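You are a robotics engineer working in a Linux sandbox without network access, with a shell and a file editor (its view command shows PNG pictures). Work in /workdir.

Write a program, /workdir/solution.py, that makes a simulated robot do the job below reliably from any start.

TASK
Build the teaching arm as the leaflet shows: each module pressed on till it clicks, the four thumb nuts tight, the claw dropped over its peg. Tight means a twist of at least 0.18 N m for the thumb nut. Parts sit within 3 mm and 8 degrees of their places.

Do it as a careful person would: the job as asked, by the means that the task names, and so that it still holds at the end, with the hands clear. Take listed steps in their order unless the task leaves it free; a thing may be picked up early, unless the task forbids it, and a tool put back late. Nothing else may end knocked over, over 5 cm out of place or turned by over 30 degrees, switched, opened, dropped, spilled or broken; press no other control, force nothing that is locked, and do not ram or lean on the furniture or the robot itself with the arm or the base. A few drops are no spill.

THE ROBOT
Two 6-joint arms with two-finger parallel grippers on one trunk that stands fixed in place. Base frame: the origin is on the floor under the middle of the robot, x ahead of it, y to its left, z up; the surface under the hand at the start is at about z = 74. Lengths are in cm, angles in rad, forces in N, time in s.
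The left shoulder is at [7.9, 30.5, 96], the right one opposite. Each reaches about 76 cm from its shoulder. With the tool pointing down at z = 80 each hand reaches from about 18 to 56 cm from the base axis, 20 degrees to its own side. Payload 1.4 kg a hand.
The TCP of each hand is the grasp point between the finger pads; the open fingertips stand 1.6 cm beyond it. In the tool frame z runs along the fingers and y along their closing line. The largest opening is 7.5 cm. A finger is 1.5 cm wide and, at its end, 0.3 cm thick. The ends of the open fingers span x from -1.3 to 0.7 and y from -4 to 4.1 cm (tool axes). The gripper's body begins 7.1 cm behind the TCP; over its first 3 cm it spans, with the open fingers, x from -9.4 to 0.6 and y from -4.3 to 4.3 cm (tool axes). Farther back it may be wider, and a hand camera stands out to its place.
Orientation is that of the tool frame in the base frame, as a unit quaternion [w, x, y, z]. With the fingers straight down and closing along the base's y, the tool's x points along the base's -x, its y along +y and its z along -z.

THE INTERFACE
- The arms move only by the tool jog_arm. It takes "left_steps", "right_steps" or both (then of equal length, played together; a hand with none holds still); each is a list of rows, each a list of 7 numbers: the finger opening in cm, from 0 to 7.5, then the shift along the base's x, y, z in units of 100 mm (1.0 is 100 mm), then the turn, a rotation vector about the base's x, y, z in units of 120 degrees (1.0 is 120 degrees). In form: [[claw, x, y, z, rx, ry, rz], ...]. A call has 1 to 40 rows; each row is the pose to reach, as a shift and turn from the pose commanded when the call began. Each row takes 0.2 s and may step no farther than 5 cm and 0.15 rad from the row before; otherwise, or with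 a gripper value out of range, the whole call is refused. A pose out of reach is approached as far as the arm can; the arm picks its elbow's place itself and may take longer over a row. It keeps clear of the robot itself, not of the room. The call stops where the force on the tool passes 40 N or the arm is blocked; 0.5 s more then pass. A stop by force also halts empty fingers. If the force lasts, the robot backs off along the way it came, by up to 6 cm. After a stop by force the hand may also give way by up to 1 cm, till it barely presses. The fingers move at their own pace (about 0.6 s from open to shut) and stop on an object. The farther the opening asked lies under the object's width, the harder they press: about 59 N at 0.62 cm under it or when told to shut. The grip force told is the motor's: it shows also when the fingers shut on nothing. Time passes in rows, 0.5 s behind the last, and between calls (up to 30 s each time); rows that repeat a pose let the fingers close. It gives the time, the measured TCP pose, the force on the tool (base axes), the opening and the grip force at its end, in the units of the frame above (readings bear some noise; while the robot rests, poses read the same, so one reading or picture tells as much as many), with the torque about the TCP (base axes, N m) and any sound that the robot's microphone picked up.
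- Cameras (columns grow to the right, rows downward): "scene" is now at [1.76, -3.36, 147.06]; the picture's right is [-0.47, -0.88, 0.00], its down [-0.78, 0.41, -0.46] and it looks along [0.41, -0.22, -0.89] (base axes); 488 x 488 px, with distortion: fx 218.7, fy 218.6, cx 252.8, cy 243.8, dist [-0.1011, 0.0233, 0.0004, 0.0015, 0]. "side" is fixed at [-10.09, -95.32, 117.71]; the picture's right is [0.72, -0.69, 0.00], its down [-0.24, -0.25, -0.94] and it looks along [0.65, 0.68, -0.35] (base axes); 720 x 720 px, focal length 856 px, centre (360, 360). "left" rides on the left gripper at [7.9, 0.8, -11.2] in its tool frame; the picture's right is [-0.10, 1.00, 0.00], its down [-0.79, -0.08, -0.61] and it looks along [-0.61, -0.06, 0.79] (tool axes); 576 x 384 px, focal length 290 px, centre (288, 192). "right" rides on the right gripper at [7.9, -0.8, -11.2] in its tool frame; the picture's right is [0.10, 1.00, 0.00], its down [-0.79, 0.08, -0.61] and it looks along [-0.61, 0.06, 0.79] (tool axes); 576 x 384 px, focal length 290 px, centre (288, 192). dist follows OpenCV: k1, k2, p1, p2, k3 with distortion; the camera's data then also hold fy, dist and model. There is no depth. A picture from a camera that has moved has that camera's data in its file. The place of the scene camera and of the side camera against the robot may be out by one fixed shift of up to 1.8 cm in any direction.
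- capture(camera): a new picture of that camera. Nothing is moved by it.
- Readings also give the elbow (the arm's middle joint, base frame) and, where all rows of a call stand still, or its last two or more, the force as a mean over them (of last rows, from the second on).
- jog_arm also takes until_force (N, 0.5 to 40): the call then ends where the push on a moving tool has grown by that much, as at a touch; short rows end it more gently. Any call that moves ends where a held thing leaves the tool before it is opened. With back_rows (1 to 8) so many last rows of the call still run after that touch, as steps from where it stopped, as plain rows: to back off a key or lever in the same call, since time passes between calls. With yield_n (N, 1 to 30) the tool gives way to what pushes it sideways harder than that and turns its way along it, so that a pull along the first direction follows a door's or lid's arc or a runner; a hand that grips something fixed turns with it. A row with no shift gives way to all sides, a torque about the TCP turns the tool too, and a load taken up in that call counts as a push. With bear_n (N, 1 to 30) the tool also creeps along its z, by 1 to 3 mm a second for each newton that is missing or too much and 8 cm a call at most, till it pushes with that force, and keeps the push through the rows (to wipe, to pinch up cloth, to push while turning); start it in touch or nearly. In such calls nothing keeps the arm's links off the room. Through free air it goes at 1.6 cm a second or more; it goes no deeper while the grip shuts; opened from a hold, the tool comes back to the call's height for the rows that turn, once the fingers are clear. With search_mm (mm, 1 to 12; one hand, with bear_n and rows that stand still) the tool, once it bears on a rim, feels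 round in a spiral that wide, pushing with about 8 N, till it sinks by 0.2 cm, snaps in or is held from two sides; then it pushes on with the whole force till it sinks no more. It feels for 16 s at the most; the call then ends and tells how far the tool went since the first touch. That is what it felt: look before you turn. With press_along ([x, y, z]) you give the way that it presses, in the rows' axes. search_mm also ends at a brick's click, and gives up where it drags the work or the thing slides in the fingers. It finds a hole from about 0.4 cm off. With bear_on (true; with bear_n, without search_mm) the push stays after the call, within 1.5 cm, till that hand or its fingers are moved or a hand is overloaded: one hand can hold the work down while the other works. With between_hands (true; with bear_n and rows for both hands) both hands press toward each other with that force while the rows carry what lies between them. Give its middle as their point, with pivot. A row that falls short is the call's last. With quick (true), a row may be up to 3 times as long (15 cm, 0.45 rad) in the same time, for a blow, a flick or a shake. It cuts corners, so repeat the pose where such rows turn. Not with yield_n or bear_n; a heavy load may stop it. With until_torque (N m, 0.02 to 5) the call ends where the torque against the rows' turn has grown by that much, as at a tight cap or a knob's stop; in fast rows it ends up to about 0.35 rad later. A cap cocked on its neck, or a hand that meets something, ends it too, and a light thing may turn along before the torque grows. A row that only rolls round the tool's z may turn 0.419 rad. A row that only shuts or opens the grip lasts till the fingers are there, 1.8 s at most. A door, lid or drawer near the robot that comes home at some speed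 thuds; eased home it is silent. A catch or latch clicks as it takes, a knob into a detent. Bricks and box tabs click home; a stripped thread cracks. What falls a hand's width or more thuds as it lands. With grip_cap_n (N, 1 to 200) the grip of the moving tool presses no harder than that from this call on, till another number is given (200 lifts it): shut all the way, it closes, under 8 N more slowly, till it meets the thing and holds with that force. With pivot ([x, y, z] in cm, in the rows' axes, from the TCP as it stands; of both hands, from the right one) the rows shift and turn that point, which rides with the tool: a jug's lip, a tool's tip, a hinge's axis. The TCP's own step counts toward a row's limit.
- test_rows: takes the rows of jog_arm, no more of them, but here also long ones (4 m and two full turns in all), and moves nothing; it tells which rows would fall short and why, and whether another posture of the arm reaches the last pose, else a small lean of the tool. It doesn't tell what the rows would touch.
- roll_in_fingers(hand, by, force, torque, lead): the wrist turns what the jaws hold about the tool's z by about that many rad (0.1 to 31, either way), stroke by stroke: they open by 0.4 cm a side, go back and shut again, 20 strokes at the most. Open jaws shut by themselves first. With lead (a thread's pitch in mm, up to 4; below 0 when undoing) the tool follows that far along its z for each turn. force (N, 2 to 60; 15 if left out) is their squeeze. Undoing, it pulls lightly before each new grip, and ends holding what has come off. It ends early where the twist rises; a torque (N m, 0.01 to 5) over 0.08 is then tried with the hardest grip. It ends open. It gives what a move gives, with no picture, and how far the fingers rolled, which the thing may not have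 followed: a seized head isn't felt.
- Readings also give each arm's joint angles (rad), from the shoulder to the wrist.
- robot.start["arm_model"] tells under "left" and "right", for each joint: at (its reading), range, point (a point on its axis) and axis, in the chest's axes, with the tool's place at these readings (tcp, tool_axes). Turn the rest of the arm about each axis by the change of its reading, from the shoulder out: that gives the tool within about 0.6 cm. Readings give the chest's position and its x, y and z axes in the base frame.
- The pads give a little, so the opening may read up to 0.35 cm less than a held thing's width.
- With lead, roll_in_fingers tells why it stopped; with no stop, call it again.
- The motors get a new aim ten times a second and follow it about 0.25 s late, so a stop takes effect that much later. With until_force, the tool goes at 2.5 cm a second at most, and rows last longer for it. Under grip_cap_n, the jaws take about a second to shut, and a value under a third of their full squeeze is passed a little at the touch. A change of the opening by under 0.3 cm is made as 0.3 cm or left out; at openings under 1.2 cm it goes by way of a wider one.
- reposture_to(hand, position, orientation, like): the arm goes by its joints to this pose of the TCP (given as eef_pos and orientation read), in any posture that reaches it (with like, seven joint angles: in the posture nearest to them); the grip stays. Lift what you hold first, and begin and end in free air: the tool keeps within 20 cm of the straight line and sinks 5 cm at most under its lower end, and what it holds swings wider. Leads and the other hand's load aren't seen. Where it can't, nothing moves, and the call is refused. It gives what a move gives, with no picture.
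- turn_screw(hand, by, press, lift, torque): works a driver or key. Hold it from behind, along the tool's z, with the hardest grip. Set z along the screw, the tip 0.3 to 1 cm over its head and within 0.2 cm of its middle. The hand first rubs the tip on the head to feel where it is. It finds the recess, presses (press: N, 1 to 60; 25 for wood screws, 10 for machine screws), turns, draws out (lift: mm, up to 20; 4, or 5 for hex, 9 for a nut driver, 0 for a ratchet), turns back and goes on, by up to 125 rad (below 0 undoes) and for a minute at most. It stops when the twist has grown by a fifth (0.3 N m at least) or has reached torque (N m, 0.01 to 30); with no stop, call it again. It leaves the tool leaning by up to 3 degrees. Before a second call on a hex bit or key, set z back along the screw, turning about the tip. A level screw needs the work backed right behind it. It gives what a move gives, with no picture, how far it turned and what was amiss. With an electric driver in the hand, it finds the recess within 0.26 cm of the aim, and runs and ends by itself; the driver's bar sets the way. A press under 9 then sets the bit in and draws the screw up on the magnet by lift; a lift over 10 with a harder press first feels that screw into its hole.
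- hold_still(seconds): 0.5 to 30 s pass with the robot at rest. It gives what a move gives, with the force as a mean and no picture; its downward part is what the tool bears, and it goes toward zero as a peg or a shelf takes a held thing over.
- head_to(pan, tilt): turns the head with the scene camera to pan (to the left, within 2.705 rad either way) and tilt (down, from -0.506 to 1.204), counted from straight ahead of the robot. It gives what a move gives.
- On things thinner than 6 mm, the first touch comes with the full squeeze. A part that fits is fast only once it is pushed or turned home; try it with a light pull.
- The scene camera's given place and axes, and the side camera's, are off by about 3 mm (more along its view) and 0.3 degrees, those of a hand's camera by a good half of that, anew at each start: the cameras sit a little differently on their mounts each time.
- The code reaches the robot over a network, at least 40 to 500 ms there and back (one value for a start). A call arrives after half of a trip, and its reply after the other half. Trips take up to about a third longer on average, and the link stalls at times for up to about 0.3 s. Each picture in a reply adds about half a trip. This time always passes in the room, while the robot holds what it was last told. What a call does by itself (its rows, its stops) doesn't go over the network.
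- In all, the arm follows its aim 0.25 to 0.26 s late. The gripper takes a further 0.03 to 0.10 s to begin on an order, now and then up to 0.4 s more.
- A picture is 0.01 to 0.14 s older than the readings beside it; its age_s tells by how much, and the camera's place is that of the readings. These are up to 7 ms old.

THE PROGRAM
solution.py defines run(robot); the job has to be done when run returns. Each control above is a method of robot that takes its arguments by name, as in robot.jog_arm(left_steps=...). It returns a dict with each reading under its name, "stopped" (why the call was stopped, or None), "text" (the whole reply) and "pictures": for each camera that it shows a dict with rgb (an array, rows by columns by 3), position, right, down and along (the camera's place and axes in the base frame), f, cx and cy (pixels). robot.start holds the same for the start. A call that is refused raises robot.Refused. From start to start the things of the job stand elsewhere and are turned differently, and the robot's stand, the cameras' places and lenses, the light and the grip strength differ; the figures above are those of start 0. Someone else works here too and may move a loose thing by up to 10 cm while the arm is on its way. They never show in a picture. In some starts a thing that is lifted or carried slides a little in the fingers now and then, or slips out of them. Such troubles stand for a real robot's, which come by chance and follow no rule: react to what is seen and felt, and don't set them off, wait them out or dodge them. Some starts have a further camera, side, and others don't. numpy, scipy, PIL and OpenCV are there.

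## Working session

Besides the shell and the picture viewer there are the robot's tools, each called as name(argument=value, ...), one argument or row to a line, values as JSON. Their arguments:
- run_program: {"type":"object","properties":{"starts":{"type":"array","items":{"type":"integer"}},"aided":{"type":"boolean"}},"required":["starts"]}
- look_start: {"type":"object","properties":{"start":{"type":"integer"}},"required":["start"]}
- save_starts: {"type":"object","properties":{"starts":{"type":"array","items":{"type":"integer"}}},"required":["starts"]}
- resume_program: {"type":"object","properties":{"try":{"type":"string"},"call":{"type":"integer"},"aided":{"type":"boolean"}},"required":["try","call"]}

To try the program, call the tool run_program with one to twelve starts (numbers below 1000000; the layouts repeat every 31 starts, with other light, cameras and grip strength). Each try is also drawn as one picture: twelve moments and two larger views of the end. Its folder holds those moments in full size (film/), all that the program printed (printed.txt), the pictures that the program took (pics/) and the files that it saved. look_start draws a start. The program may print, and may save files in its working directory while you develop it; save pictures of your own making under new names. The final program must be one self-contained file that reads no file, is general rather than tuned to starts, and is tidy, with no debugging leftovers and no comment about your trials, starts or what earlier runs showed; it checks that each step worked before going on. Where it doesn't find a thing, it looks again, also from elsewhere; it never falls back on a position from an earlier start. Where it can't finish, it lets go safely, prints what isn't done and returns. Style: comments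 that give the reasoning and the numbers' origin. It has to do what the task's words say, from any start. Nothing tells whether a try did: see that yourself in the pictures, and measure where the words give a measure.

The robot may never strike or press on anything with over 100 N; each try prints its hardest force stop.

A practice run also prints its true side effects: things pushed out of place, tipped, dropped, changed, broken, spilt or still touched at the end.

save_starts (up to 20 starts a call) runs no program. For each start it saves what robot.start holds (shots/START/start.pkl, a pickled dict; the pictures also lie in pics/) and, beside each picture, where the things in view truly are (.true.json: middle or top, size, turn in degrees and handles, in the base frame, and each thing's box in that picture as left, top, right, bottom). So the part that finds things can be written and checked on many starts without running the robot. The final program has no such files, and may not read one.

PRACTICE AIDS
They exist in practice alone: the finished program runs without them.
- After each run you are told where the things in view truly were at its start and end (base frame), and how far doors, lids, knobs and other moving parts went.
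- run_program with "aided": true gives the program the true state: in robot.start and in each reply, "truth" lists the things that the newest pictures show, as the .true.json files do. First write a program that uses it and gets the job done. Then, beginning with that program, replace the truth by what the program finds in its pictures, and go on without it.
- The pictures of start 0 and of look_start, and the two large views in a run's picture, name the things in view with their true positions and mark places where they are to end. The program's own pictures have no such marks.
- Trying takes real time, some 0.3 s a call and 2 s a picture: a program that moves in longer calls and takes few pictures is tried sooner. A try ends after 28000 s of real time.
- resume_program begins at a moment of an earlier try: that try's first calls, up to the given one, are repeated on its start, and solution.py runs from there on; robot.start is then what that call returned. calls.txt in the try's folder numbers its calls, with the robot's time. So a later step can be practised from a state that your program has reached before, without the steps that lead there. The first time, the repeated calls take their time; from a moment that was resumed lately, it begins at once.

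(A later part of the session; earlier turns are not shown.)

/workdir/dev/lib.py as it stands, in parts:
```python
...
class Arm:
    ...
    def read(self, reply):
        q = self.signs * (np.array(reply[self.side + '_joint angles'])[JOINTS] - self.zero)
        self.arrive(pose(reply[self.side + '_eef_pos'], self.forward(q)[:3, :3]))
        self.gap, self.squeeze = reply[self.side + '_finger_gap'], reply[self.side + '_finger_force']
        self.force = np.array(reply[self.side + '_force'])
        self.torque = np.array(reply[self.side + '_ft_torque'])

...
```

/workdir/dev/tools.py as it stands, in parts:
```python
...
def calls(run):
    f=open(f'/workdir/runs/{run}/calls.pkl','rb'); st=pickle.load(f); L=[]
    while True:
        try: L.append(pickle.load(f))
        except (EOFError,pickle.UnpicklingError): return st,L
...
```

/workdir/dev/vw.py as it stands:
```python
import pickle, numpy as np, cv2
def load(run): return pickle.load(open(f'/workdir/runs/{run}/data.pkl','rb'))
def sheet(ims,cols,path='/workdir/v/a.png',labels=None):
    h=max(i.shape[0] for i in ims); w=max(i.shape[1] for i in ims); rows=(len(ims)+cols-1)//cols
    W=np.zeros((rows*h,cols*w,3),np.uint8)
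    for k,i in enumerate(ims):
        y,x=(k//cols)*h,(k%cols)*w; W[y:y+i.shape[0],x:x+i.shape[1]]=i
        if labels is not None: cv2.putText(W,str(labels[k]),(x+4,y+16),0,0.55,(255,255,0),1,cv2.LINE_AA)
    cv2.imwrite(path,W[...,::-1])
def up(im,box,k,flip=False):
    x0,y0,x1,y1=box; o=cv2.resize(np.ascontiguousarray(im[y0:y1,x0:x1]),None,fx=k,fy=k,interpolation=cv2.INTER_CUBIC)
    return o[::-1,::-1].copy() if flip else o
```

```bash
cd /workdir/dev; python - <<'EOF'
from tools import *
st,L=calls('026_start72')
for n in (447,554,555,557,558,559):
    c=L[n-1]; r=c[3]
    print(n,c[1],{k:(len(v) if isinstance(v,list) else v) for k,v in c[2].items()},r.get('stopped'),r.get('heard'),r.get('clock'))
    print('   ',r['text'][:420].replace('\n',' | '))
    k=[k for k in c[2] if 'steps' in k]
    if k: print(np.array(c[2][k[0]])[[0,1,2,-1]].round(2).tolist(), r[k[0][:-6]+'_joint angles'], r[k[0][:-6]+'_finger_gap'])
EOF
```

```text
447 jog_arm {'left_steps': 14, 'quick': True} stopped in row 14 (left hand): the held thing left the tool; the commanded pose is now the measured one None 838.3
    clock: 838.3 | left_eef_pos: [47.89, 5.73, 82.1] | left_orientation: [-0.006, 0.915, 0.403, -0.032] | left_force: [-3.5, 2.0, -0.8] | left_ft_torque: [-0.02, 0.06, -0.03] | left_finger_gap: 2.01 | left_finger_force: 2.5 | left_joint angles: [0.599, 0.977, 0.0, 1.011, 1.197, 1.522, -1.714] | left_elbow: [25.7, 16.48, 110.8] | right_eef_pos: [30.13, -42.16, 99.12] | right_orientation: [0.045, 0.176, 0.983, -0.01] | right_force: [-0.3, 1.0, 
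[[4.4, 0.03, -0.01, -0.02, -0.0, -0.0, 0.0], [2.12, 0.03, -0.01, -0.02, -0.0, -0.0, 0.0], [2.12, 0.01, -0.01, -0.01, -0.01, -0.0, -0.16], [2.12, 0.05, 0.01, -0.0, 0.05, -0.0, 1.32]] [0.599, 0.977, 0.0, 1.011, 1.197, 1.522, -1.714] 2.01
554 jog_arm {'right_steps': 14, 'quick': True} None None 1065.5
    clock: 1065.5 | left_eef_pos: [29.82, 41.89, 98.9] | left_orientation: [0.047, -0.174, 0.984, 0.008] | left_force: [0.1, 0.5, -0.7] | left_ft_torque: [0.02, -0.02, -0.03] | left_finger_gap: 3.84 | left_finger_force: 0.0 | left_joint angles: [-0.454, 0.056, 0.0, 1.721, 1.271, 1.56, -0.103] | left_elbow: [9.1, 31.49, 122.4] | right_eef_pos: [46.32, -3.3, 82.25] | right_orientation: [0.016, 0.545, 0.838, -0.01] | right_force: [3.1, 6.9, 0.3]
[[4.4, 0.03, 0.03, 0.01, 0.01, -0.01, 0.0], [2.12, 0.03, 0.03, 0.01, 0.01, -0.01, 0.0], [2.12, 0.03, 0.02, -0.02, 0.01, -0.01, -0.16], [2.12, -0.05, -0.0, 0.01, 0.0, -0.02, 1.32]] [0.508, 0.934, 0.0, 1.086, 1.126, 1.609, 1.662] 2.29
555 jog_arm {'right_steps': 13, 'quick': True} None None 1067.0
    clock: 1067.0 | left_eef_pos: [29.82, 41.89, 98.9] | left_orientation: [0.047, -0.174, 0.984, 0.008] | left_force: [0.0, -0.2, 0.2] | left_ft_torque: [-0.01, -0.02, 0.0] | left_finger_gap: 3.84 | left_finger_force: 0.1 | left_joint angles: [-0.454, 0.056, 0.0, 1.721, 1.271, 1.56, -0.103] | left_elbow: [9.1, 31.49, 122.4] | right_eef_pos: [46.33, -3.13, 82.17] | right_orientation: [0.016, 0.548, 0.836, -0.009] | right_force: [-2.2, -1.4, -
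[[4.4, 0.0, 0.0, 0.0, 0.0, 0.0, 0.0], [4.4, 0.05, 0.05, -0.03, 0.01, -0.01, 0.16], [4.4, 0.02, 0.08, -0.03, 0.01, -0.01, 0.31], [4.4, 0.04, 0.0, -0.02, -0.0, 0.02, -1.32]] [0.51, 0.935, 0.0, 1.086, 1.122, 1.607, 1.669] 4.37
557 jog_arm {'right_steps': 40, 'quick': False} None None 1069.3
    clock: 1069.3 | left_eef_pos: [29.81, 41.89, 98.9] | left_orientation: [0.047, -0.174, 0.984, 0.008] | left_force: [-0.5, 0.3, -0.3] | left_ft_torque: [0.01, -0.02, -0.02] | left_finger_gap: 3.84 | left_finger_force: 0.0 | left_joint angles: [-0.454, 0.056, 0.0, 1.721, 1.271, 1.56, -0.103] | left_elbow: [9.1, 31.49, 122.4] | right_eef_pos: [45.59, -6.01, 82.16] | right_orientation: [0.011, 0.706, 0.707, -0.035] | right_force: [4.8, 3.5, -
[[4.4, -0.03, -0.06, 0.0, -0.01, 0.0, -0.07], [4.4, -0.07, -0.12, 0.0, -0.01, 0.01, -0.14], [4.4, -0.11, -0.17, 0.01, -0.02, 0.01, -0.2], [4.4, -0.02, 0.04, 0.24, 0.01, -0.02, 0.66]] [0.475, 0.831, 0.0, 1.278, 1.093, 1.613, 2.046] 4.37
558 jog_arm {'right_steps': 40, 'quick': False} None None 1076.0
    clock: 1076.0 | left_eef_pos: [29.81, 41.89, 98.9] | left_orientation: [0.047, -0.174, 0.984, 0.008] | left_force: [-0.1, 0.2, -0.3] | left_ft_torque: [-0.01, -0.04, -0.01] | left_finger_gap: 3.84 | left_finger_force: 0.1 | left_joint angles: [-0.454, 0.054, 0.0, 1.721, 1.271, 1.56, -0.101] | left_elbow: [9.1, 31.49, 122.4] | right_eef_pos: [41.64, -12.69, 82.65] | right_orientation: [0.018, 0.954, -0.292, -0.071] | right_force: [-2.4, -0
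[[4.4, -0.04, 0.05, 0.0, 0.0, 0.0, 0.07], [4.4, -0.08, 0.09, 0.01, 0.01, 0.0, 0.13], [4.4, -0.13, 0.13, 0.01, 0.01, 0.0, 0.2], [4.4, 0.05, -0.24, 0.01, -0.02, 0.0, -0.31]] [0.518, 0.632, 0.0, 1.6, 1.033, 1.492, -2.033] 4.37
559 jog_arm {'right_steps': 22, 'quick': False} None None 1076.8
    clock: 1076.8 | left_eef_pos: [29.81, 41.89, 98.9] | left_orientation: [0.047, -0.174, 0.984, 0.008] | left_force: [-0.2, 0.1, 0.7] | left_ft_torque: [-0.02, -0.01, -0.03] | left_finger_gap: 3.84 | left_finger_force: 0.1 | left_joint angles: [-0.454, 0.054, 0.0, 1.721, 1.271, 1.56, -0.101] | left_elbow: [9.1, 31.49, 122.4] | right_eef_pos: [41.67, -12.54, 82.73] | right_orientation: [0.019, 0.956, -0.284, -0.07] | right_force: [-3.8, -1.7
[[4.4, -0.0, 0.06, 0.0, 0.01, 0.0, 0.07], [4.4, -0.01, 0.12, 0.0, 0.01, 0.0, 0.13], [4.4, -0.03, 0.18, 0.0, 0.02, 0.0, 0.2], [4.4, 0.01, 0.19, -0.04, 0.02, 0.01, -0.36]] [0.522, 0.632, 0.0, 1.597, 1.037, 1.496, -2.049] 4.37
```

```bash
cd /workdir; ls; wc -l src/*; cat src/e_arm.py
```

```text
dev
old
pics
runs
shots
solution.py
src
start0
v
   287 src/a_geometry.py
    74 src/b_shapes.py
   214 src/c_vision.py
   196 src/d_belief.py
   281 src/e_arm.py
   316 src/f_world.py
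   415 src/g_plan.py
   643 src/h_job.py
  2426 total


# ---------------------------------------------------------------- the arms

JOINTS = [0, 1, 3, 4, 5, 6]                 # the third of the seven readings is a dummy
DOWN = np.diag([-1., 1., -1.])              # the tool pointing down, closing along y
WIDEST = 7.5
ROW_UNITS = np.array([10.] * 3 + [120 * DEG] * 3)

# A finger's sections along the tool's z: (z, x from, x to, thickness), from the hand pictures.
FINGER_SECTIONS = [(1.65, -.8, .25, .28), (-1., -2.8, .5, .72), (-5., -5.6, .4, 2.55),
                   (-7.1, -7.5, .4, 2.7)]


def finger_section(side, z, x0, x1, thickness):
    return [(x, side * y, z) for x in (x0, x1) for y in (0, thickness)]


FINGERS = {side: [Wedge(finger_section(side, *a), finger_section(side, *b))
                  for a, b in zip(FINGER_SECTIONS, FINGER_SECTIONS[1:])] for side in SIDES}
PALM = Shape([box(FINGER, (-9.4, .6), 13., (-9., -6.))])


def tool_axes(heading, tilt):
    """Fingers down, then swung by tilt about their closing line toward the heading."""
    return about(2, heading) @ about(1, -np.asarray(tilt, float)) @ DOWN


class Setback(Exception):
    """A step went wrong in a way that a fresh attempt may mend; blame: by the way it was tried."""

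    def __init__(self, reason, blame=True):
        super().__init__(reason)
        self.blame = blame


class Arm:
    """Kinematics and reading errors of one arm, and the moves that it makes.

    Joint angles are kept in one convention for both arms: swing, shoulder, elbow, wrist pitch,
    wrist yaw and roll, the last two being zero with the tool in the arm's plane.
    """

    # The readings' errors: six joint offsets, the sag of four joints under weight, and a shift.
    ERROR_SPREAD = [.035] * 6 + [.035] * 4 + [.5] * 3
    # What that model leaves over, and the joint travel (rad) after which it is a new draw.
    SLACK, SLACK_TRAVEL = np.array([.07] * 3 + [.25 * DEG] * 3), .6
    # Friction makes each joint stop about this far short of its command.
    STICTION = np.array([.1, .17, .17, .5, .33, .33]) * DEG
    # N m per rad between a joint's command and the link that it drives.
    STIFFNESS = np.array([300., 300., 300., 20., 20., 20.])
    # This near to straight, the elbow may turn only so far a row: if it goes faster, the hand is
    # up to 3 cm from where it reads for a second or two.
    STRETCHED, STRETCHED_STEP = .48, 1.6 * DEG

    def __init__(self, robot, side, kalman):
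        self.robot, self.side, self.kalman = robot, side, kalman
        model = robot.start['arm_model'][side]
        chest = np.array(robot.start['chest position'])
        points, axes = np.array(model['point'])[JOINTS] + chest, np.array(model['axis'])[JOINTS]
        tool = pose(chest + model['tcp'], nearest_rotation(np.array(model['tool_axes']).T))
        outward = unit((points[1] - points[0]) * [1, 1, 0])
        self.signs = np.sign([axes[0, 2], 1, 1, 1, -axes[4] @ outward, axes[5] @ tool[:3, 2]])
        self.zero = np.array([0, 0, 0, 0, np.pi / 2, 0])
        limits = self.signs * (np.array(model['range'])[JOINTS].T - self.zero)
        self.limits = np.sort(limits, 0)
        q = self.signs * (np.array(model['at'])[JOINTS] - self.zero)
        # Links as complex numbers (up + i outward), each for a joint angle of zero.
        wrist = points[4] + axes[4] * ((points[5] - points[4]) @ axes[4])
        chain = np.vstack([points[:4], wrist])
        self.links = (np.diff(chain @ UP + 1j * chain @ outward)
                      * np.exp(-1j * np.r_[0, np.cumsum(q[1:4])]))
        self.foot, self.grip_offset = points[0], (tool[:3, 3] - wrist) @ tool[:3, :3]

        self.q, self.aim = q, q
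        self.opening = self.gap = WIDEST
        self.errors = np.zeros(len(self.ERROR_SPREAD))
        kalman.enrol(self, self.ERROR_SPREAD)
        self.tool = Frame(kalman, self, np.eye(4), self.SLACK)
        self.table_tint = np.zeros(3, 'f4')
        view = View(robot.start['pictures'][side], self.table_tint)
        self.reported_mount = inv(tool) @ view.reported
        self.camera = Frame(kalman, self.tool, self.reported_mount, [.15] * 3 + [.3 * DEG] * 3)
        self.held, self.clicks = None, 0
        self.drag, self.offset = np.zeros(6), np.zeros(6)

    # ---- kinematics

    def skeleton(self, q):
        """Tool poses, and the places of foot, shoulder, elbow, wrist and wrist centre."""
        q = np.asarray(q)
        pitch = np.concatenate([0 * q[..., :1], np.cumsum(q[..., 1:4], -1)], -1)
        plane = np.cumsum(self.links * np.exp(1j * pitch), -1)
        plane = np.concatenate([0 * plane[..., :1], plane], -1)[..., None]
        swing = about(2, q[..., 0])
        joints = self.foot + plane.real * UP + plane.imag * swing[..., None, :, 0]
        R = (swing @ about(1, pitch[..., 3] - np.pi) @ about(0, -q[..., 4])
             @ about(2, -q[..., 5]) @ DOWN)
        return pose(joints[..., 4, :] + R @ self.grip_offset, R), joints

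    def forward(self, q):
        return self.skeleton(q)[0]

    def inverse(self, T):
        """Elbow-up joint angles for poses as the motors read them; NaN where out of reach."""
        wrist = T[..., :3, 3] - T[..., :3, :3] @ self.grip_offset - self.foot
        swing = np.arctan2(wrist[..., 1], wrist[..., 0])
        M = about(2, -swing) @ T[..., :3, :3] @ DOWN
        pitch = np.arctan2(M[..., 0, 2], M[..., 2, 2]) + np.pi
        yaw = np.arcsin(np.clip(M[..., 1, 2], -1, 1))
        roll = -np.arctan2(M[..., 1, 0], M[..., 1, 1])
        column, upper, fore, hand = self.links
        reach = (wrist[..., 2] + 1j * np.hypot(wrist[..., 0], wrist[..., 1])
                 - column - hand * np.exp(1j * pitch))
        cosine = (abs(reach) ** 2 - abs(upper) ** 2 - abs(fore) ** 2) / (2 * abs(upper * fore))
        elbow = np.arccos(np.where(abs(cosine) < 1, cosine, np.nan)) - np.angle(fore / upper)
        shoulder = np.angle(reach) - np.angle(upper + fore * np.exp(1j * elbow))
        return np.stack([swing, shoulder, elbow, pitch - shoulder - elbow, yaw, roll], -1)

    def room(self, q):
        """The least angle by which joints may still turn; the elbow ends just short of straight."""
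        room = np.minimum(q - self.limits[0], self.limits[1] - q).min(-1)
        return np.nan_to_num(np.minimum(room, .5 * (self.crook(q) - .06)), nan=-1.)

    def crook(self, q):
        """How far the elbow is from straight."""
        return q[..., 2] + np.angle(self.links[2] / self.links[1])

    def jacobian(self, q):
        T, joints = self.skeleton(q)
        swing = about(2, q[0])
        yaw_axis = -(swing @ about(1, q[1:4].sum() - np.pi))[:, 0]
        axes = np.array([UP, swing[:, 1], swing[:, 1], swing[:, 1], yaw_axis, T[:3, 2]])
        return np.vstack([np.cross(axes, T[:3, 3] - joints[[0, 1, 2, 3, 4, 4]]).T, axes.T])

    def sag(self, q):
        """The pattern of the weight's torque on the shoulder, elbow and two wrist joints."""
        T, joints = self.skeleton(q)
        hand = T[..., :3, :] @ [-4.4, 0, -14., 1]
        places = np.concatenate([joints, hand[..., None, :]], -2) @ about(2, q[..., 0])
        _, shoulder, elbow, wrist, _, hand = np.moveaxis(places[..., 0], -1, 0)
        sideways = (places[..., 5, 1] - places[..., 4, 1]) * -np.cos(q[..., 1:4].sum(-1))
        return np.stack([hand + elbow + .7 * wrist - 2.7 * shoulder,
                         hand + .7 * wrist - 1.7 * elbow, hand - wrist, sideways], -1) / 50

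    def bent(self, q):
        bent = q + self.errors[:6]
        bent[..., 1:5] += self.sag(q) * self.errors[6:10]
        return bent

    def true_pose(self, q):
        return pose(self.errors[10:]) @ self.forward(self.bent(np.asarray(q)))

    def joints_for(self, T):
        """The readings at which the tool truly has this pose."""
        bent = self.inverse(pose(-self.errors[10:]) @ T @ inv(self.tool.local))
        q = bent
        for _ in range(3):
            q = q + bent - self.bent(q)
        return q

    # ---- the filter's side

    @property
    def pose(self):
        return self.true_pose(self.q)

    def locate(self):
        slopes = np.zeros((6, len(self.kalman.cov)))
        J = self.jacobian(self.bent(self.q))
        slopes[:, self.index] = np.c_[J, J[:, 1:5] * self.sag(self.q), np.eye(6)[:, :3]]
        return self.pose, slopes

    def shift(self, step):
        self.errors = self.errors + step

    def unsettle(self, keep):
        self.kalman.fade(self.tool, keep, self.SLACK)
        self.tool.local = nudged(np.eye(4), keep * step_between(np.eye(4), self.tool.local))

    def arrive(self, T):
        """Takes in a new reading of the tool's pose."""
        q = self.inverse(T)
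        if np.isfinite(q).all():
            self.unsettle(.9 * np.exp(-np.abs(q - self.q).sum() / self.SLACK_TRAVEL))
            self.q = q

    def read(self, reply):
        q = self.signs * (np.array(reply[self.side + '_joint angles'])[JOINTS] - self.zero)
        self.arrive(pose(reply[self.side + '_eef_pos'], self.forward(q)[:3, :3]))
        self.gap, self.squeeze = reply[self.side + '_finger_gap'], reply[self.side + '_finger_force']
        self.force = np.array(reply[self.side + '_force'])
        self.torque = np.array(reply[self.side + '_ft_torque'])

    def listen(self, reply):
        heard = str(reply.get('heard'))
        self.clicks += 'snap' in heard or 'click' in heard
        if reply.get('heard') or reply.get('stopped'): log('   HEARD', heard, reply.get('stopped'))   #DEV
        return reply

    def capture(self):
        reply = self.listen(self.robot.capture(camera=self.side))
        view = View(reply['pictures'][self.side], self.table_tint)
        view.n = getattr(self.robot, 'n', 0)   #DEV
        self.recall(view)
        return view

    def recall(self, view):
        """Takes the arm to stand as it did for this picture."""
        self.arrive(view.reported @ inv(self.reported_mount))

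    def hand_items(self):
        T = self.tool.pose
        return [(wedge, T @ pose((0, side * self.gap / 2, 0)))
                for side in SIDES for wedge in FINGERS[side]] + [(PALM, T)]

    # ---- moving

    def jog(self, path, openings=None, quick=False):
        """Plays joint angles row by row; the rows count from the last command."""
        openings = np.broadcast_to(self.opening if openings is None else openings, len(path))
        stride = 13. if quick else 4.5
        rows = [(q, float(opening)) for a, b, opening in zip([self.aim, *path], path, openings)
                for q in self.between(a, b, stride)]
        for first in range(0, len(rows), 40):
            stretch, start = rows[first:first + 40], self.forward(self.aim)
            steps = [[opening, *(step_between(start, self.forward(q)) / ROW_UNITS).tolist()]
                     for q, opening in stretch]
            reply = self.listen(self.robot.jog_arm(**{self.side + '_steps': steps}, quick=quick))
            self.read(reply)
            self.aim, self.opening = stretch[-1]
            if reply['stopped']:
                # A stop sets the command to the reading.
                self.aim, self.offset = self.q, np.zeros(6)
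                raise Setback(reply['stopped'])

    def between(self, start, end, stride):
        """Joint angles from start (left out) to end, the tool making at most this stride."""
        poses = self.forward(np.linspace(start, end, 5))
        steps = np.array([step_between(a, b) for a, b in zip(poses, poses[1:])])
        count = 4 * max(np.linalg.norm(steps[:, :3], axis=1).max() / stride,
                        np.linalg.norm(steps[:, 3:], axis=1).max() / (.032 * stride))
        if min(self.crook(start), self.crook(end)) < self.STRETCHED:
            count = max(count, abs(end[2] - start[2]) / self.STRETCHED_STEP)
        return list(np.linspace(start, end, max(1, int(np.ceil(count))) + 1)[1:])

    def line(self, waypoints, stride, start=None):
        """Tool poses along straight lines through the waypoints."""
        poses = [self.tool.pose if start is None else start]
        for T in waypoints:
            origin, step = poses[-1], step_between(poses[-1], T)
            count = int(max(np.linalg.norm(step[:3]) / stride, np.linalg.norm(step[3:]) / .09)) + 1
            poses += [nudged(origin, step * (k + 1) / count) for k in range(count)]
        return poses[1:]

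    def rows_for(self, poses, friction=1.):
        """Commands that lead the tool through the poses, allowing for each joint's friction."""
        path = self.joints_for(np.array(poses))
        if not np.isfinite(path).all():
            raise Setback('the arm cannot reach that far')
        rows, most = [], friction * self.STICTION
        for before, q in zip(np.vstack([self.q, path]), path):
            self.drag = np.clip(self.drag + 4 * (q - before), -most, most)
            rows.append(q + self.drag + self.offset)
        return rows

    def give(self, force, point):
        """How far beyond its place each joint is to be sent to push with this force at a point.

        The wrist is far softer than the arm, so a command that merely lies below a tilted tool
        would push along the fingers and shove the work aside.
        """
        lever = point - self.tool.pose[:3, 3]
        return self.jacobian(self.q).T @ np.r_[force, np.cross(lever, force)] / 100 / self.STIFFNESS

    def steer(self, *waypoints, stride=1., free=True, friction=1.):
        """Straight moves; where they end free of any touch, they show what commands are off by."""
        rows = self.rows_for(self.line(waypoints, stride), friction)
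        self.jog(rows + rows[-1:])
        if free:
            self.offset = self.aim - self.q - self.drag
```

```bash
cd /workdir; sed -n 1,420p src/h_job.py
```

```text
# ---------------------------------------------------------------- setting a part on

class Hunt:
    """Where a socket may truly take its peg, given where it was seen to stand on the rim."""

    STEP = .02
    GRID = np.stack(np.meshgrid(*[np.arange(-15, 16) * STEP] * 2), -1)
    PLAY = .06          # the clearance of the kit's joints, and about the scatter of a move

    def __init__(self, cov):
        self.odds = np.exp(-.5 * (self.GRID @ np.linalg.inv(cov) * self.GRID).sum(-1))

    def missed(self, at):
        self.odds *= 1 - .75 * np.exp(-(abs(self.GRID - at).max(-1) / self.PLAY) ** 4)

    def best(self):
        chance = cv2.GaussianBlur(self.odds, (0, 0), self.PLAY / self.STEP)
        return self.GRID.reshape(-1, 2)[chance.argmax()]


def watch(world, arm, touched=False):
    """A picture with a part in the hand. A touch bends the arm in ways that it doesn't read."""
    thing, kalman = arm.held, world.kalman
    kalman.loosen(thing, [.01, .005, .01, .1 * DEG, .25 * DEG, .1 * DEG])
    if touched:
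        kalman.loosen(arm.tool, spread6(.08, .08, .25, .25))
        kalman.loosen(world['base'], spread6(.03, 0, 0, .2))
    view = arm.capture()
    return view, world.follow_held(arm, view)


def let_go(arm, opening, distance, rest=None, ease=None):
    """Opens and draws back along the fingers from the pose rest, after easing to a command."""
    arm.held = None
    rest, ease = arm.tool.pose if rest is None else rest, arm.aim if ease is None else ease
    poses = np.array(arm.line([back(rest, distance)], 1.1, start=rest))
    rows = [ease] * 3 + arm.rows_for(poses[arm.room(arm.joints_for(poses)) > -.05])
    arm.jog(rows + rows[-1:], [arm.opening] * 2 + [opening] * (len(rows) - 1))
    arm.unsettle(0)


class Fitting:
    """Sets the part that a hand holds onto its seat."""

    # Blur makes the held part look a little larger, and so nearer to the camera, than it is.
    NEARER = .04

    def __init__(self, world, part, plan, engaged):
        self.world, self.part, self.plan, self.arm = world, part, plan, plan.arm
        self.thing, self.host = world[part.name], world[part.host]
        self.seat = part.seat @ plan.spin
        self.aside = np.zeros(2)
        # Whether the part is on its peg, and the pose and command at which the hand leaves it.
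        self.engaged, self.rest, self.ease = engaged, None, None

    def in_hand(self):
        ray = unit(self.thing.local[:3, 3] - self.arm.camera.local[:3, 3])
        return pose(self.NEARER * ray) @ self.thing.local

    def goal(self, height, aside=None, twist=0.):
        """The tool's pose that has the part this high over its seat."""
        aside = self.aside if aside is None else aside
        return (self.host.pose @ pose((*aside, height)) @ self.seat @ pose(yaw=twist)
                @ inv(self.in_hand()))

    def see(self, touched=False):
        """The part's shift from its seat, from a new picture."""
        view, supports = watch(self.world, self.arm, touched)
        if not touched:
            self.world.confirm(self.arm, view, supports, self.world['base'])
        if self.thing.support < .3 and not self.engaged:
            raise Setback('it does not show in the hand')
        T = inv(self.host.pose) @ self.arm.tool.pose @ self.in_hand()
        log('  see', sys._getframe(1).f_code.co_name, 'T' if touched else 'F', fmt(step_between(self.seat, T)), 'F', self.arm.force, 'aim', self.aside, 'ray', unit(move(inv(self.host.pose), self.thing.pose[:3, 3]) - move(inv(self.host.pose), self.arm.camera.pose[:3, 3])))   #DEV
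        return T[:3, 3] - self.seat[:3, 3]

    def bear(self, force):
        return self.arm.give(-UP * force, self.thing.pose[:3, 3])

    def enter(self):
        """Gets the socket over its peg: aims by eye, lowers, and tries again after a miss.

        The joints have no chamfer and little more play than a move of the arm scatters.
        """
        arm, depth = self.arm, self.part.depth
        self.see()
        hunt = None
        for _ in range(12):
            # Coming from above leaves the joints' friction as it will be on the way down.
            over = [self.goal(depth + 1.2)] if hunt else []
            for _ in range(3):
                arm.steer(*over, self.goal(depth + .7), stride=.6)
                over, shift = [], self.see()
                if np.linalg.norm(shift[:2] - self.aside) < .35 and shift[2] > depth + .2:
                    break
            if not hunt:
                slopes = self.thing.within(self.host)[1][:2]
                hunt = Hunt(2 * slopes @ self.world.kalman.cov @ slopes.T + .04 ** 2 * np.eye(2))
            arm.steer(self.goal(depth + .45), self.goal(depth - .45), stride=.2, free=False)
            for may_slide in (self.plan.grip.hold.width > 1.38, False):
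                shift = self.see(touched=True)
                if self.is_in(shift):
                    return
                if shift[2] < depth + .15:
                    hunt.missed(shift[:2])
                self.aside = hunt.best()
                if not may_slide or shift[2] > depth + .35:
                    break
                self.slide(shift[:2])
        raise Setback('it does not go onto its seat')

    def is_in(self, shift):
        if self.part.kind == 'nut':
            return np.linalg.norm(shift[:2]) < .12 and shift[2] < .7 and self.catch_thread()
        self.engaged = shift[2] < self.part.depth - .18 and np.linalg.norm(shift[:2]) < .35
        if self.engaged:
            self.aside = .7 * shift[:2]
        return self.engaged

    def slide(self, start):
        """Drags the part from the rim across the socket's place and back, bearing on it lightly.

        The soft arm winds up by about half a centimetre before the part follows.
        """
        way = self.aside - start
        far = np.linalg.norm(way) + .55
        spots = [start + unit(way) * s for s in np.r_[np.arange(.1, far, .11), far, far]]
        poses = [self.goal(self.part.depth - .1, spot) for spot in spots + [self.aside]]
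        self.arm.jog([q + self.bear(3.5) for q in self.arm.rows_for(poses)])

    def catch_thread(self):
        """Gives the nut its first turn, and tries with a light pull whether it has taken."""
        arm = self.arm
        twists = np.linspace(0, FIRST_TURN, 8)[1:]
        rows = arm.rows_for([self.goal(self.part.depth - .1, twist=twist) for twist in twists])
        rows = [q + self.bear(4) for q in rows]
        self.rest = self.goal(self.part.depth - .08, twist=FIRST_TURN)
        self.engaged, self.ease = True, rows[-1] - self.bear(4)
        arm.jog(rows + [arm.rows_for([raised(self.rest, .15)])[0] - self.bear(3.5)] * 2)
        self.engaged = self.see(touched=True)[2] < self.part.depth + .1
        return self.engaged

    def push(self):
        """Pushes the part home: till it clicks, or as hard as its kind needs."""
        arm, part = self.arm, self.part
        # The stiffest click takes 24 N, and the arm stops by itself at 40 N.
        enough = {'spacer': 0, 'claw': 0, 'deck': 8, 'battery': 20}.get(part.kind, 29)
        for _ in range(4):
            self.rest = self.goal(0)
            rows = arm.rows_for(arm.line([self.rest], .45))
            # Friction leaves the hand bearing a little at that command, so it can't undo a click.
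            self.ease, rows = rows[-1], [q + self.bear(2.5) for q in rows]
            force, goal = 2.5, min(enough, 20) + 2
            while goal < 56:
                rows += [self.ease + self.bear(f) for f in np.arange(goal, force, -6)[::-1]]
                arm.jog(rows + rows[-1:])
                log('  push', goal, arm.force, arm.clicks, fmt(step_between(self.rest, arm.tool.pose)))   #DEV
                if arm.clicks or arm.force[2] > enough - 1 or enough < 10:
                    break
                rows, force, goal = [], goal, goal + np.clip(enough + 2 - arm.force[2], 3, 8)
            if arm.clicks:
                return
            if enough > 10:
                arm.jog([self.ease + self.bear(4)] * 2)
            shift = self.see(touched=True)
            # A spacer drops the last bit by itself.
            if shift[2] < (.7 if part.kind == 'spacer' else .13) and not part.clicks:
                return
            if shift[2] < .13 and self.holds_fast():
                return
            if shift[2] > part.depth - .1:
                self.engaged = False
                break
            self.wiggle(shift[2])
        raise Setback('it does not go home')

    def holds_fast(self):
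        self.arm.jog([self.arm.rows_for([self.goal(.15)])[0] - self.bear(2.5)] * 3)
        return self.see(touched=True)[2] < .15

    def wiggle(self, height):
        """Frees a part that sticks on its way down."""
        angles = np.arange(1, 17) * np.pi / 4
        poses = [self.goal(height - .1, .3 * np.array([np.cos(a), np.sin(a)]), DEG * np.sin(a / 2))
                 for a in angles] + [self.goal(height - .1, np.zeros(2))]
        self.arm.jog([q + self.bear(5) for q in self.arm.rows_for(poses)])
        self.aside = np.zeros(2)

    def leave(self, height, doubt):
        """Lets go of the part on its peg, and looks at how high it has stayed."""
        thing = self.thing
        thing.rest_on(self.host, raised(self.seat, height), spread6(.07, doubt, .7, 1.5))
        self.world.kalman.loosen(self.world['base'], spread6(.1, 0, 0, .6))
        let_go(self.arm, self.plan.release, self.plan.grip.standoff - 1, self.rest, self.ease)
        support = self.world.study(self.arm, self.arm.capture()).get(thing, SURE)
        log('  released', fmt(step_between(self.seat, thing.local)), round(float(support), 2), 'clicks', self.arm.clicks)   #DEV
        # A click is proof enough, and a spacer can't leave its stud.
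        if support < .3 and not self.arm.clicks and self.part.kind != 'spacer':
            thing.found = False
            raise Setback('it does not show on its seat')

    def run(self):
        arm, part = self.arm, self.part
        arm.clicks = 0
        try:
            if not self.engaged:
                self.enter()
            if part.kind != 'nut':
                self.push()
        except Setback:
            # Moving off with a part that is on its peg would drag the whole base along.
            if self.engaged:
                self.rest = self.ease = None
                self.leave(part.depth if part.kind == 'nut' else min(part.depth / 2, .5), .3)
            else:
                arm.steer(raised(arm.tool.pose, 2.), free=False)
            raise
        self.leave(part.depth - .08 if part.kind == 'nut' else 0, .15)


# ---------------------------------------------------------------- running a nut down

class Tightening:
    """Turns a nut that has caught its thread, stroke by stroke, till it is tight.

    The pads slip on the nut at about 0.012 N m for each newton of squeeze. That limits the twist
    to less than what would turn the whole base on the table (about 0.6 N m).
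    """

    WIDTH, OPEN = 2.45, 4.4
    # A free nut reads up to 0.13 N m from the joints' friction; tight is 0.18 more than that.
    FREE, TIGHT = .17, .33
    # In long sweeps the joints trail their commands by this much more than in small steps.
    FRICTION = 1.8

    def __init__(self, world, part, swing, squeeze):
        self.world, self.part, self.swing, self.arm = world, part, swing, swing.arm
        self.nut, self.squeeze = world[part.name], squeeze
        self.middle = self.heading = (swing.first + swing.last) / 2

    def height(self):
        return self.nut.local[2, 3] - self.part.seat[2, 3]

    def at(self, heading):
        """The tool's pose; while the nut stands high there is room to take it lower down."""
        seat = raised(self.part.seat, max(self.height(), 0) / 2)
        return self.swing.at(move(self.world['base'].pose, seat[:3, 3]), heading)

    def arc(self, end):
        """The rows that swing the hand on to this heading."""
        count = int(np.ceil(abs(end - self.heading) / self.swing.stride))
        headings, self.heading = np.linspace(self.heading, end, count + 1), end
        return self.arm.rows_for(self.at(headings), self.FRICTION)

    def see(self):
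        """Takes a picture; returns how far the hand is from where it should be."""
        world, arm = self.world, self.arm
        world.kalman.loosen(self.nut, spread6(.005, .05, .1, 0))
        world.kalman.loosen(arm.tool, spread6(.08, .08, .25, .25))
        world.kalman.loosen(world['base'], spread6(.1, 0, 0, .6))
        view = arm.capture()
        world.confirm(arm, view, world.study(arm, view), world['base'])
        log('  nut %.2f'%self.height(), 'F', arm.force, 'off', fmt(step_between(self.at(self.heading), arm.tool.pose)), 'base', world['base'].pose[:2, 3], '%.1f'%(yaw_of(world['base'].pose) / DEG), 'offset', arm.offset / DEG)   #DEV
        return np.linalg.norm(step_between(self.at(self.heading), arm.tool.pose)[:3])

    def come_in(self):
        """Comes along the fingers from free air, which shows what the commands are off by."""
        arm = self.arm
        arm.steer(back(self.at(self.heading), 4.5), back(self.at(self.heading), 2.5), stride=1.2)
        arm.steer(self.at(self.heading), free=False)

    def return_to(self, heading):
        """Opens, swings back and sees that the fingers stand on either side of the nut's axis.

        A tilted fingertip reaches down beside the nut only with one corner, so half a centimetre
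        off it would squeeze the nut's rim and ride up on it.
        """
        arm = self.arm
        rows = self.arc(heading)
        arm.jog([arm.aim] + rows[1:] + rows[-1:], self.OPEN, quick=True)
        for _ in range(4):
            miss = self.see()
            if miss > .8:
                self.come_in()
                continue
            arm.offset += .6 * (arm.aim - arm.q - arm.drag - arm.offset)
            if miss < .35:
                return
            arm.steer(self.at(heading), free=False)
        raise Setback('the fingers do not come to stand beside it')

    def turn_to(self, heading, force):
        """Grips and turns; returns the twist at the end. The squeeze is full 0.62 cm under."""
        arm, rows = self.arm, self.arc(heading)
        opening = self.WIDTH - .62 * force / self.squeeze
        arm.jog(rows[:1] + rows + rows[-1:], [self.OPEN] + [opening] * (len(rows) + 1), quick=True)
        log('  turned', 'tq', arm.torque, 'grip', arm.squeeze, arm.gap, 'F', arm.force, 'off', fmt(step_between(self.at(self.heading), arm.tool.pose)))   #DEV
        if arm.squeeze < force / 4:
            self.nut.found = False
            raise Setback('the fingers have missed it')
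        return arm.torque[2]

    def prove(self, force):
        """Turns on in small steps with a firmer grip; returns the twist that it twice reaches."""
        self.return_to(self.middle + 15 * DEG)
        twists = [0, self.turn_to(self.middle + 5 * DEG, force)]
        while sorted(twists)[-2] < self.TIGHT and len(twists) < 9 and self.heading > self.swing.last:
            if len(twists) > 3 and max(twists) < self.FREE:
                break
            self.arm.jog(self.arc(self.heading - 5 * DEG)[1:])
            twists.append(self.arm.torque[2])
        log('  prove', force, np.array(twists), self.arm.squeeze)   #DEV
        return sorted(twists)[-2]

    def run_down(self):
        swing, force = self.swing, 40
        sweep, unproved = swing.first - swing.last, 0
        # Twice the seven turns of the thread are allowed for.
        for _ in range(int(28 * np.pi / sweep)):
            self.return_to(swing.first)
            twist = self.turn_to(swing.last, 27)
            # The pictures give the height to about a turn of the 0.8 mm thread.
            unproved += sweep * (self.height() < .13)
            if unproved > 2 * np.pi or (self.height() < .3 and twist > self.FREE):
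                twist, unproved = self.prove(force), 0
                if twist >= self.TIGHT:
                    return
                force += 8 * (twist > .22)
        raise Setback('it does not get tight')

    def run(self):
        self.see()
        try:
            self.come_in()
            self.run_down()
        finally:
            # Opening before anything else, as the least turn back would slacken it.
            let_go(self.arm, self.OPEN, 3.5)
        self.see()


# ---------------------------------------------------------------- the job

class Job:
    def __init__(self, robot):
        self.robot, self.world = robot, World(robot)
        self.chance, self.failures = np.random.default_rng(0), 0
        self.squeeze, self.last_arm = {}, None
        self.done = []

    def whim(self, count):
        return self.chance.uniform(0, .5 * min(self.failures, 3), count)

    # ---- getting about

    def park(self, arm):
        side = np.sign(arm.foot[1])
        T = pose((30, 42 * side, 99), tool_axes(20 * DEG * side, 5 * DEG))
        if np.linalg.norm(step_between(T, arm.tool.pose)[:3]) > 11:
            travel(self.world, arm, arm.inverse(T))

    def bring(self, arm, q, opening=None):
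        for other in self.world.arms:
            if other is not arm:
                self.park(other)
        travel(self.world, arm, q, opening)
        self.last_arm = arm

    def view_of(self, arm, spot, **how):
        """A picture of a spot, or None if the arm can't get one."""
        q = vantage(self.world, arm, np.array(spot, float), **how)
        if q is None:
            return None
        self.bring(arm, q, WIDEST)
        return arm.capture()

    # ---- finding

    def survey(self):
        """Finds the base, then photographs the table to both sides of it."""
        world = self.world
        right, left = world.arms
        for y in (-12, -35, 5, -55):
            view = self.view_of(right, (50, y, TABLE_Z))
            world.take_tint(right, [view])
            merit, T = world.sight_base(right, view)
            if merit > .25:
                break
        else:
            raise Setback('the base is not to be seen')
        shots = [(right, view)]
        for arm, offsets in ((right, ((14, -8), (16, -32), (-6, -14), (-6, -34))),
                             (left, ((0, 0), (14, 16), (16, 36), (-6, 14), (-6, 36)))):
            for offset in offsets:
                view = self.view_of(arm, (*(T[:2, 3] + offset), TABLE_Z))
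                shots += [(arm, view)] if view else []
        world.survey(shots)
        for name in SOUGHT:
            if not world[name].known:
                try:
                    self.seek(world[name])
                except Setback as setback:
                    print(f'{setback}; it will be sought again later')

    def seek(self, thing):
        """Looks for a lost thing: around its last place from several sides, then everywhere."""
        world = self.world
        thing = next(t for t in thing.chain()[::-1] if not t.found)
        base, last = world['base'].pose[:3, 3], thing.pose[:3, 3]
        views = []
        if last.any():
            views = [(last, 17, 0), ((*last[:2], TABLE_Z), 23, .6), ((*last[:2], TABLE_Z), 23, -.6)]
        spots = [base + (dx, dy, 0) for dx in (-14, 2, 18) for dy in (-42, -21, 0, 21, 42)]
        spots.sort(key=lambda spot: np.linalg.norm(spot - last))
        views += [(spot, 20, swing) for swing in (0, .6) for spot in spots]
        log('SEEK', thing.name, last)   #DEV
        for spot, height, swing in views:
            arm = min(world.arms, key=lambda arm: np.linalg.norm(arm.foot - spot))
```

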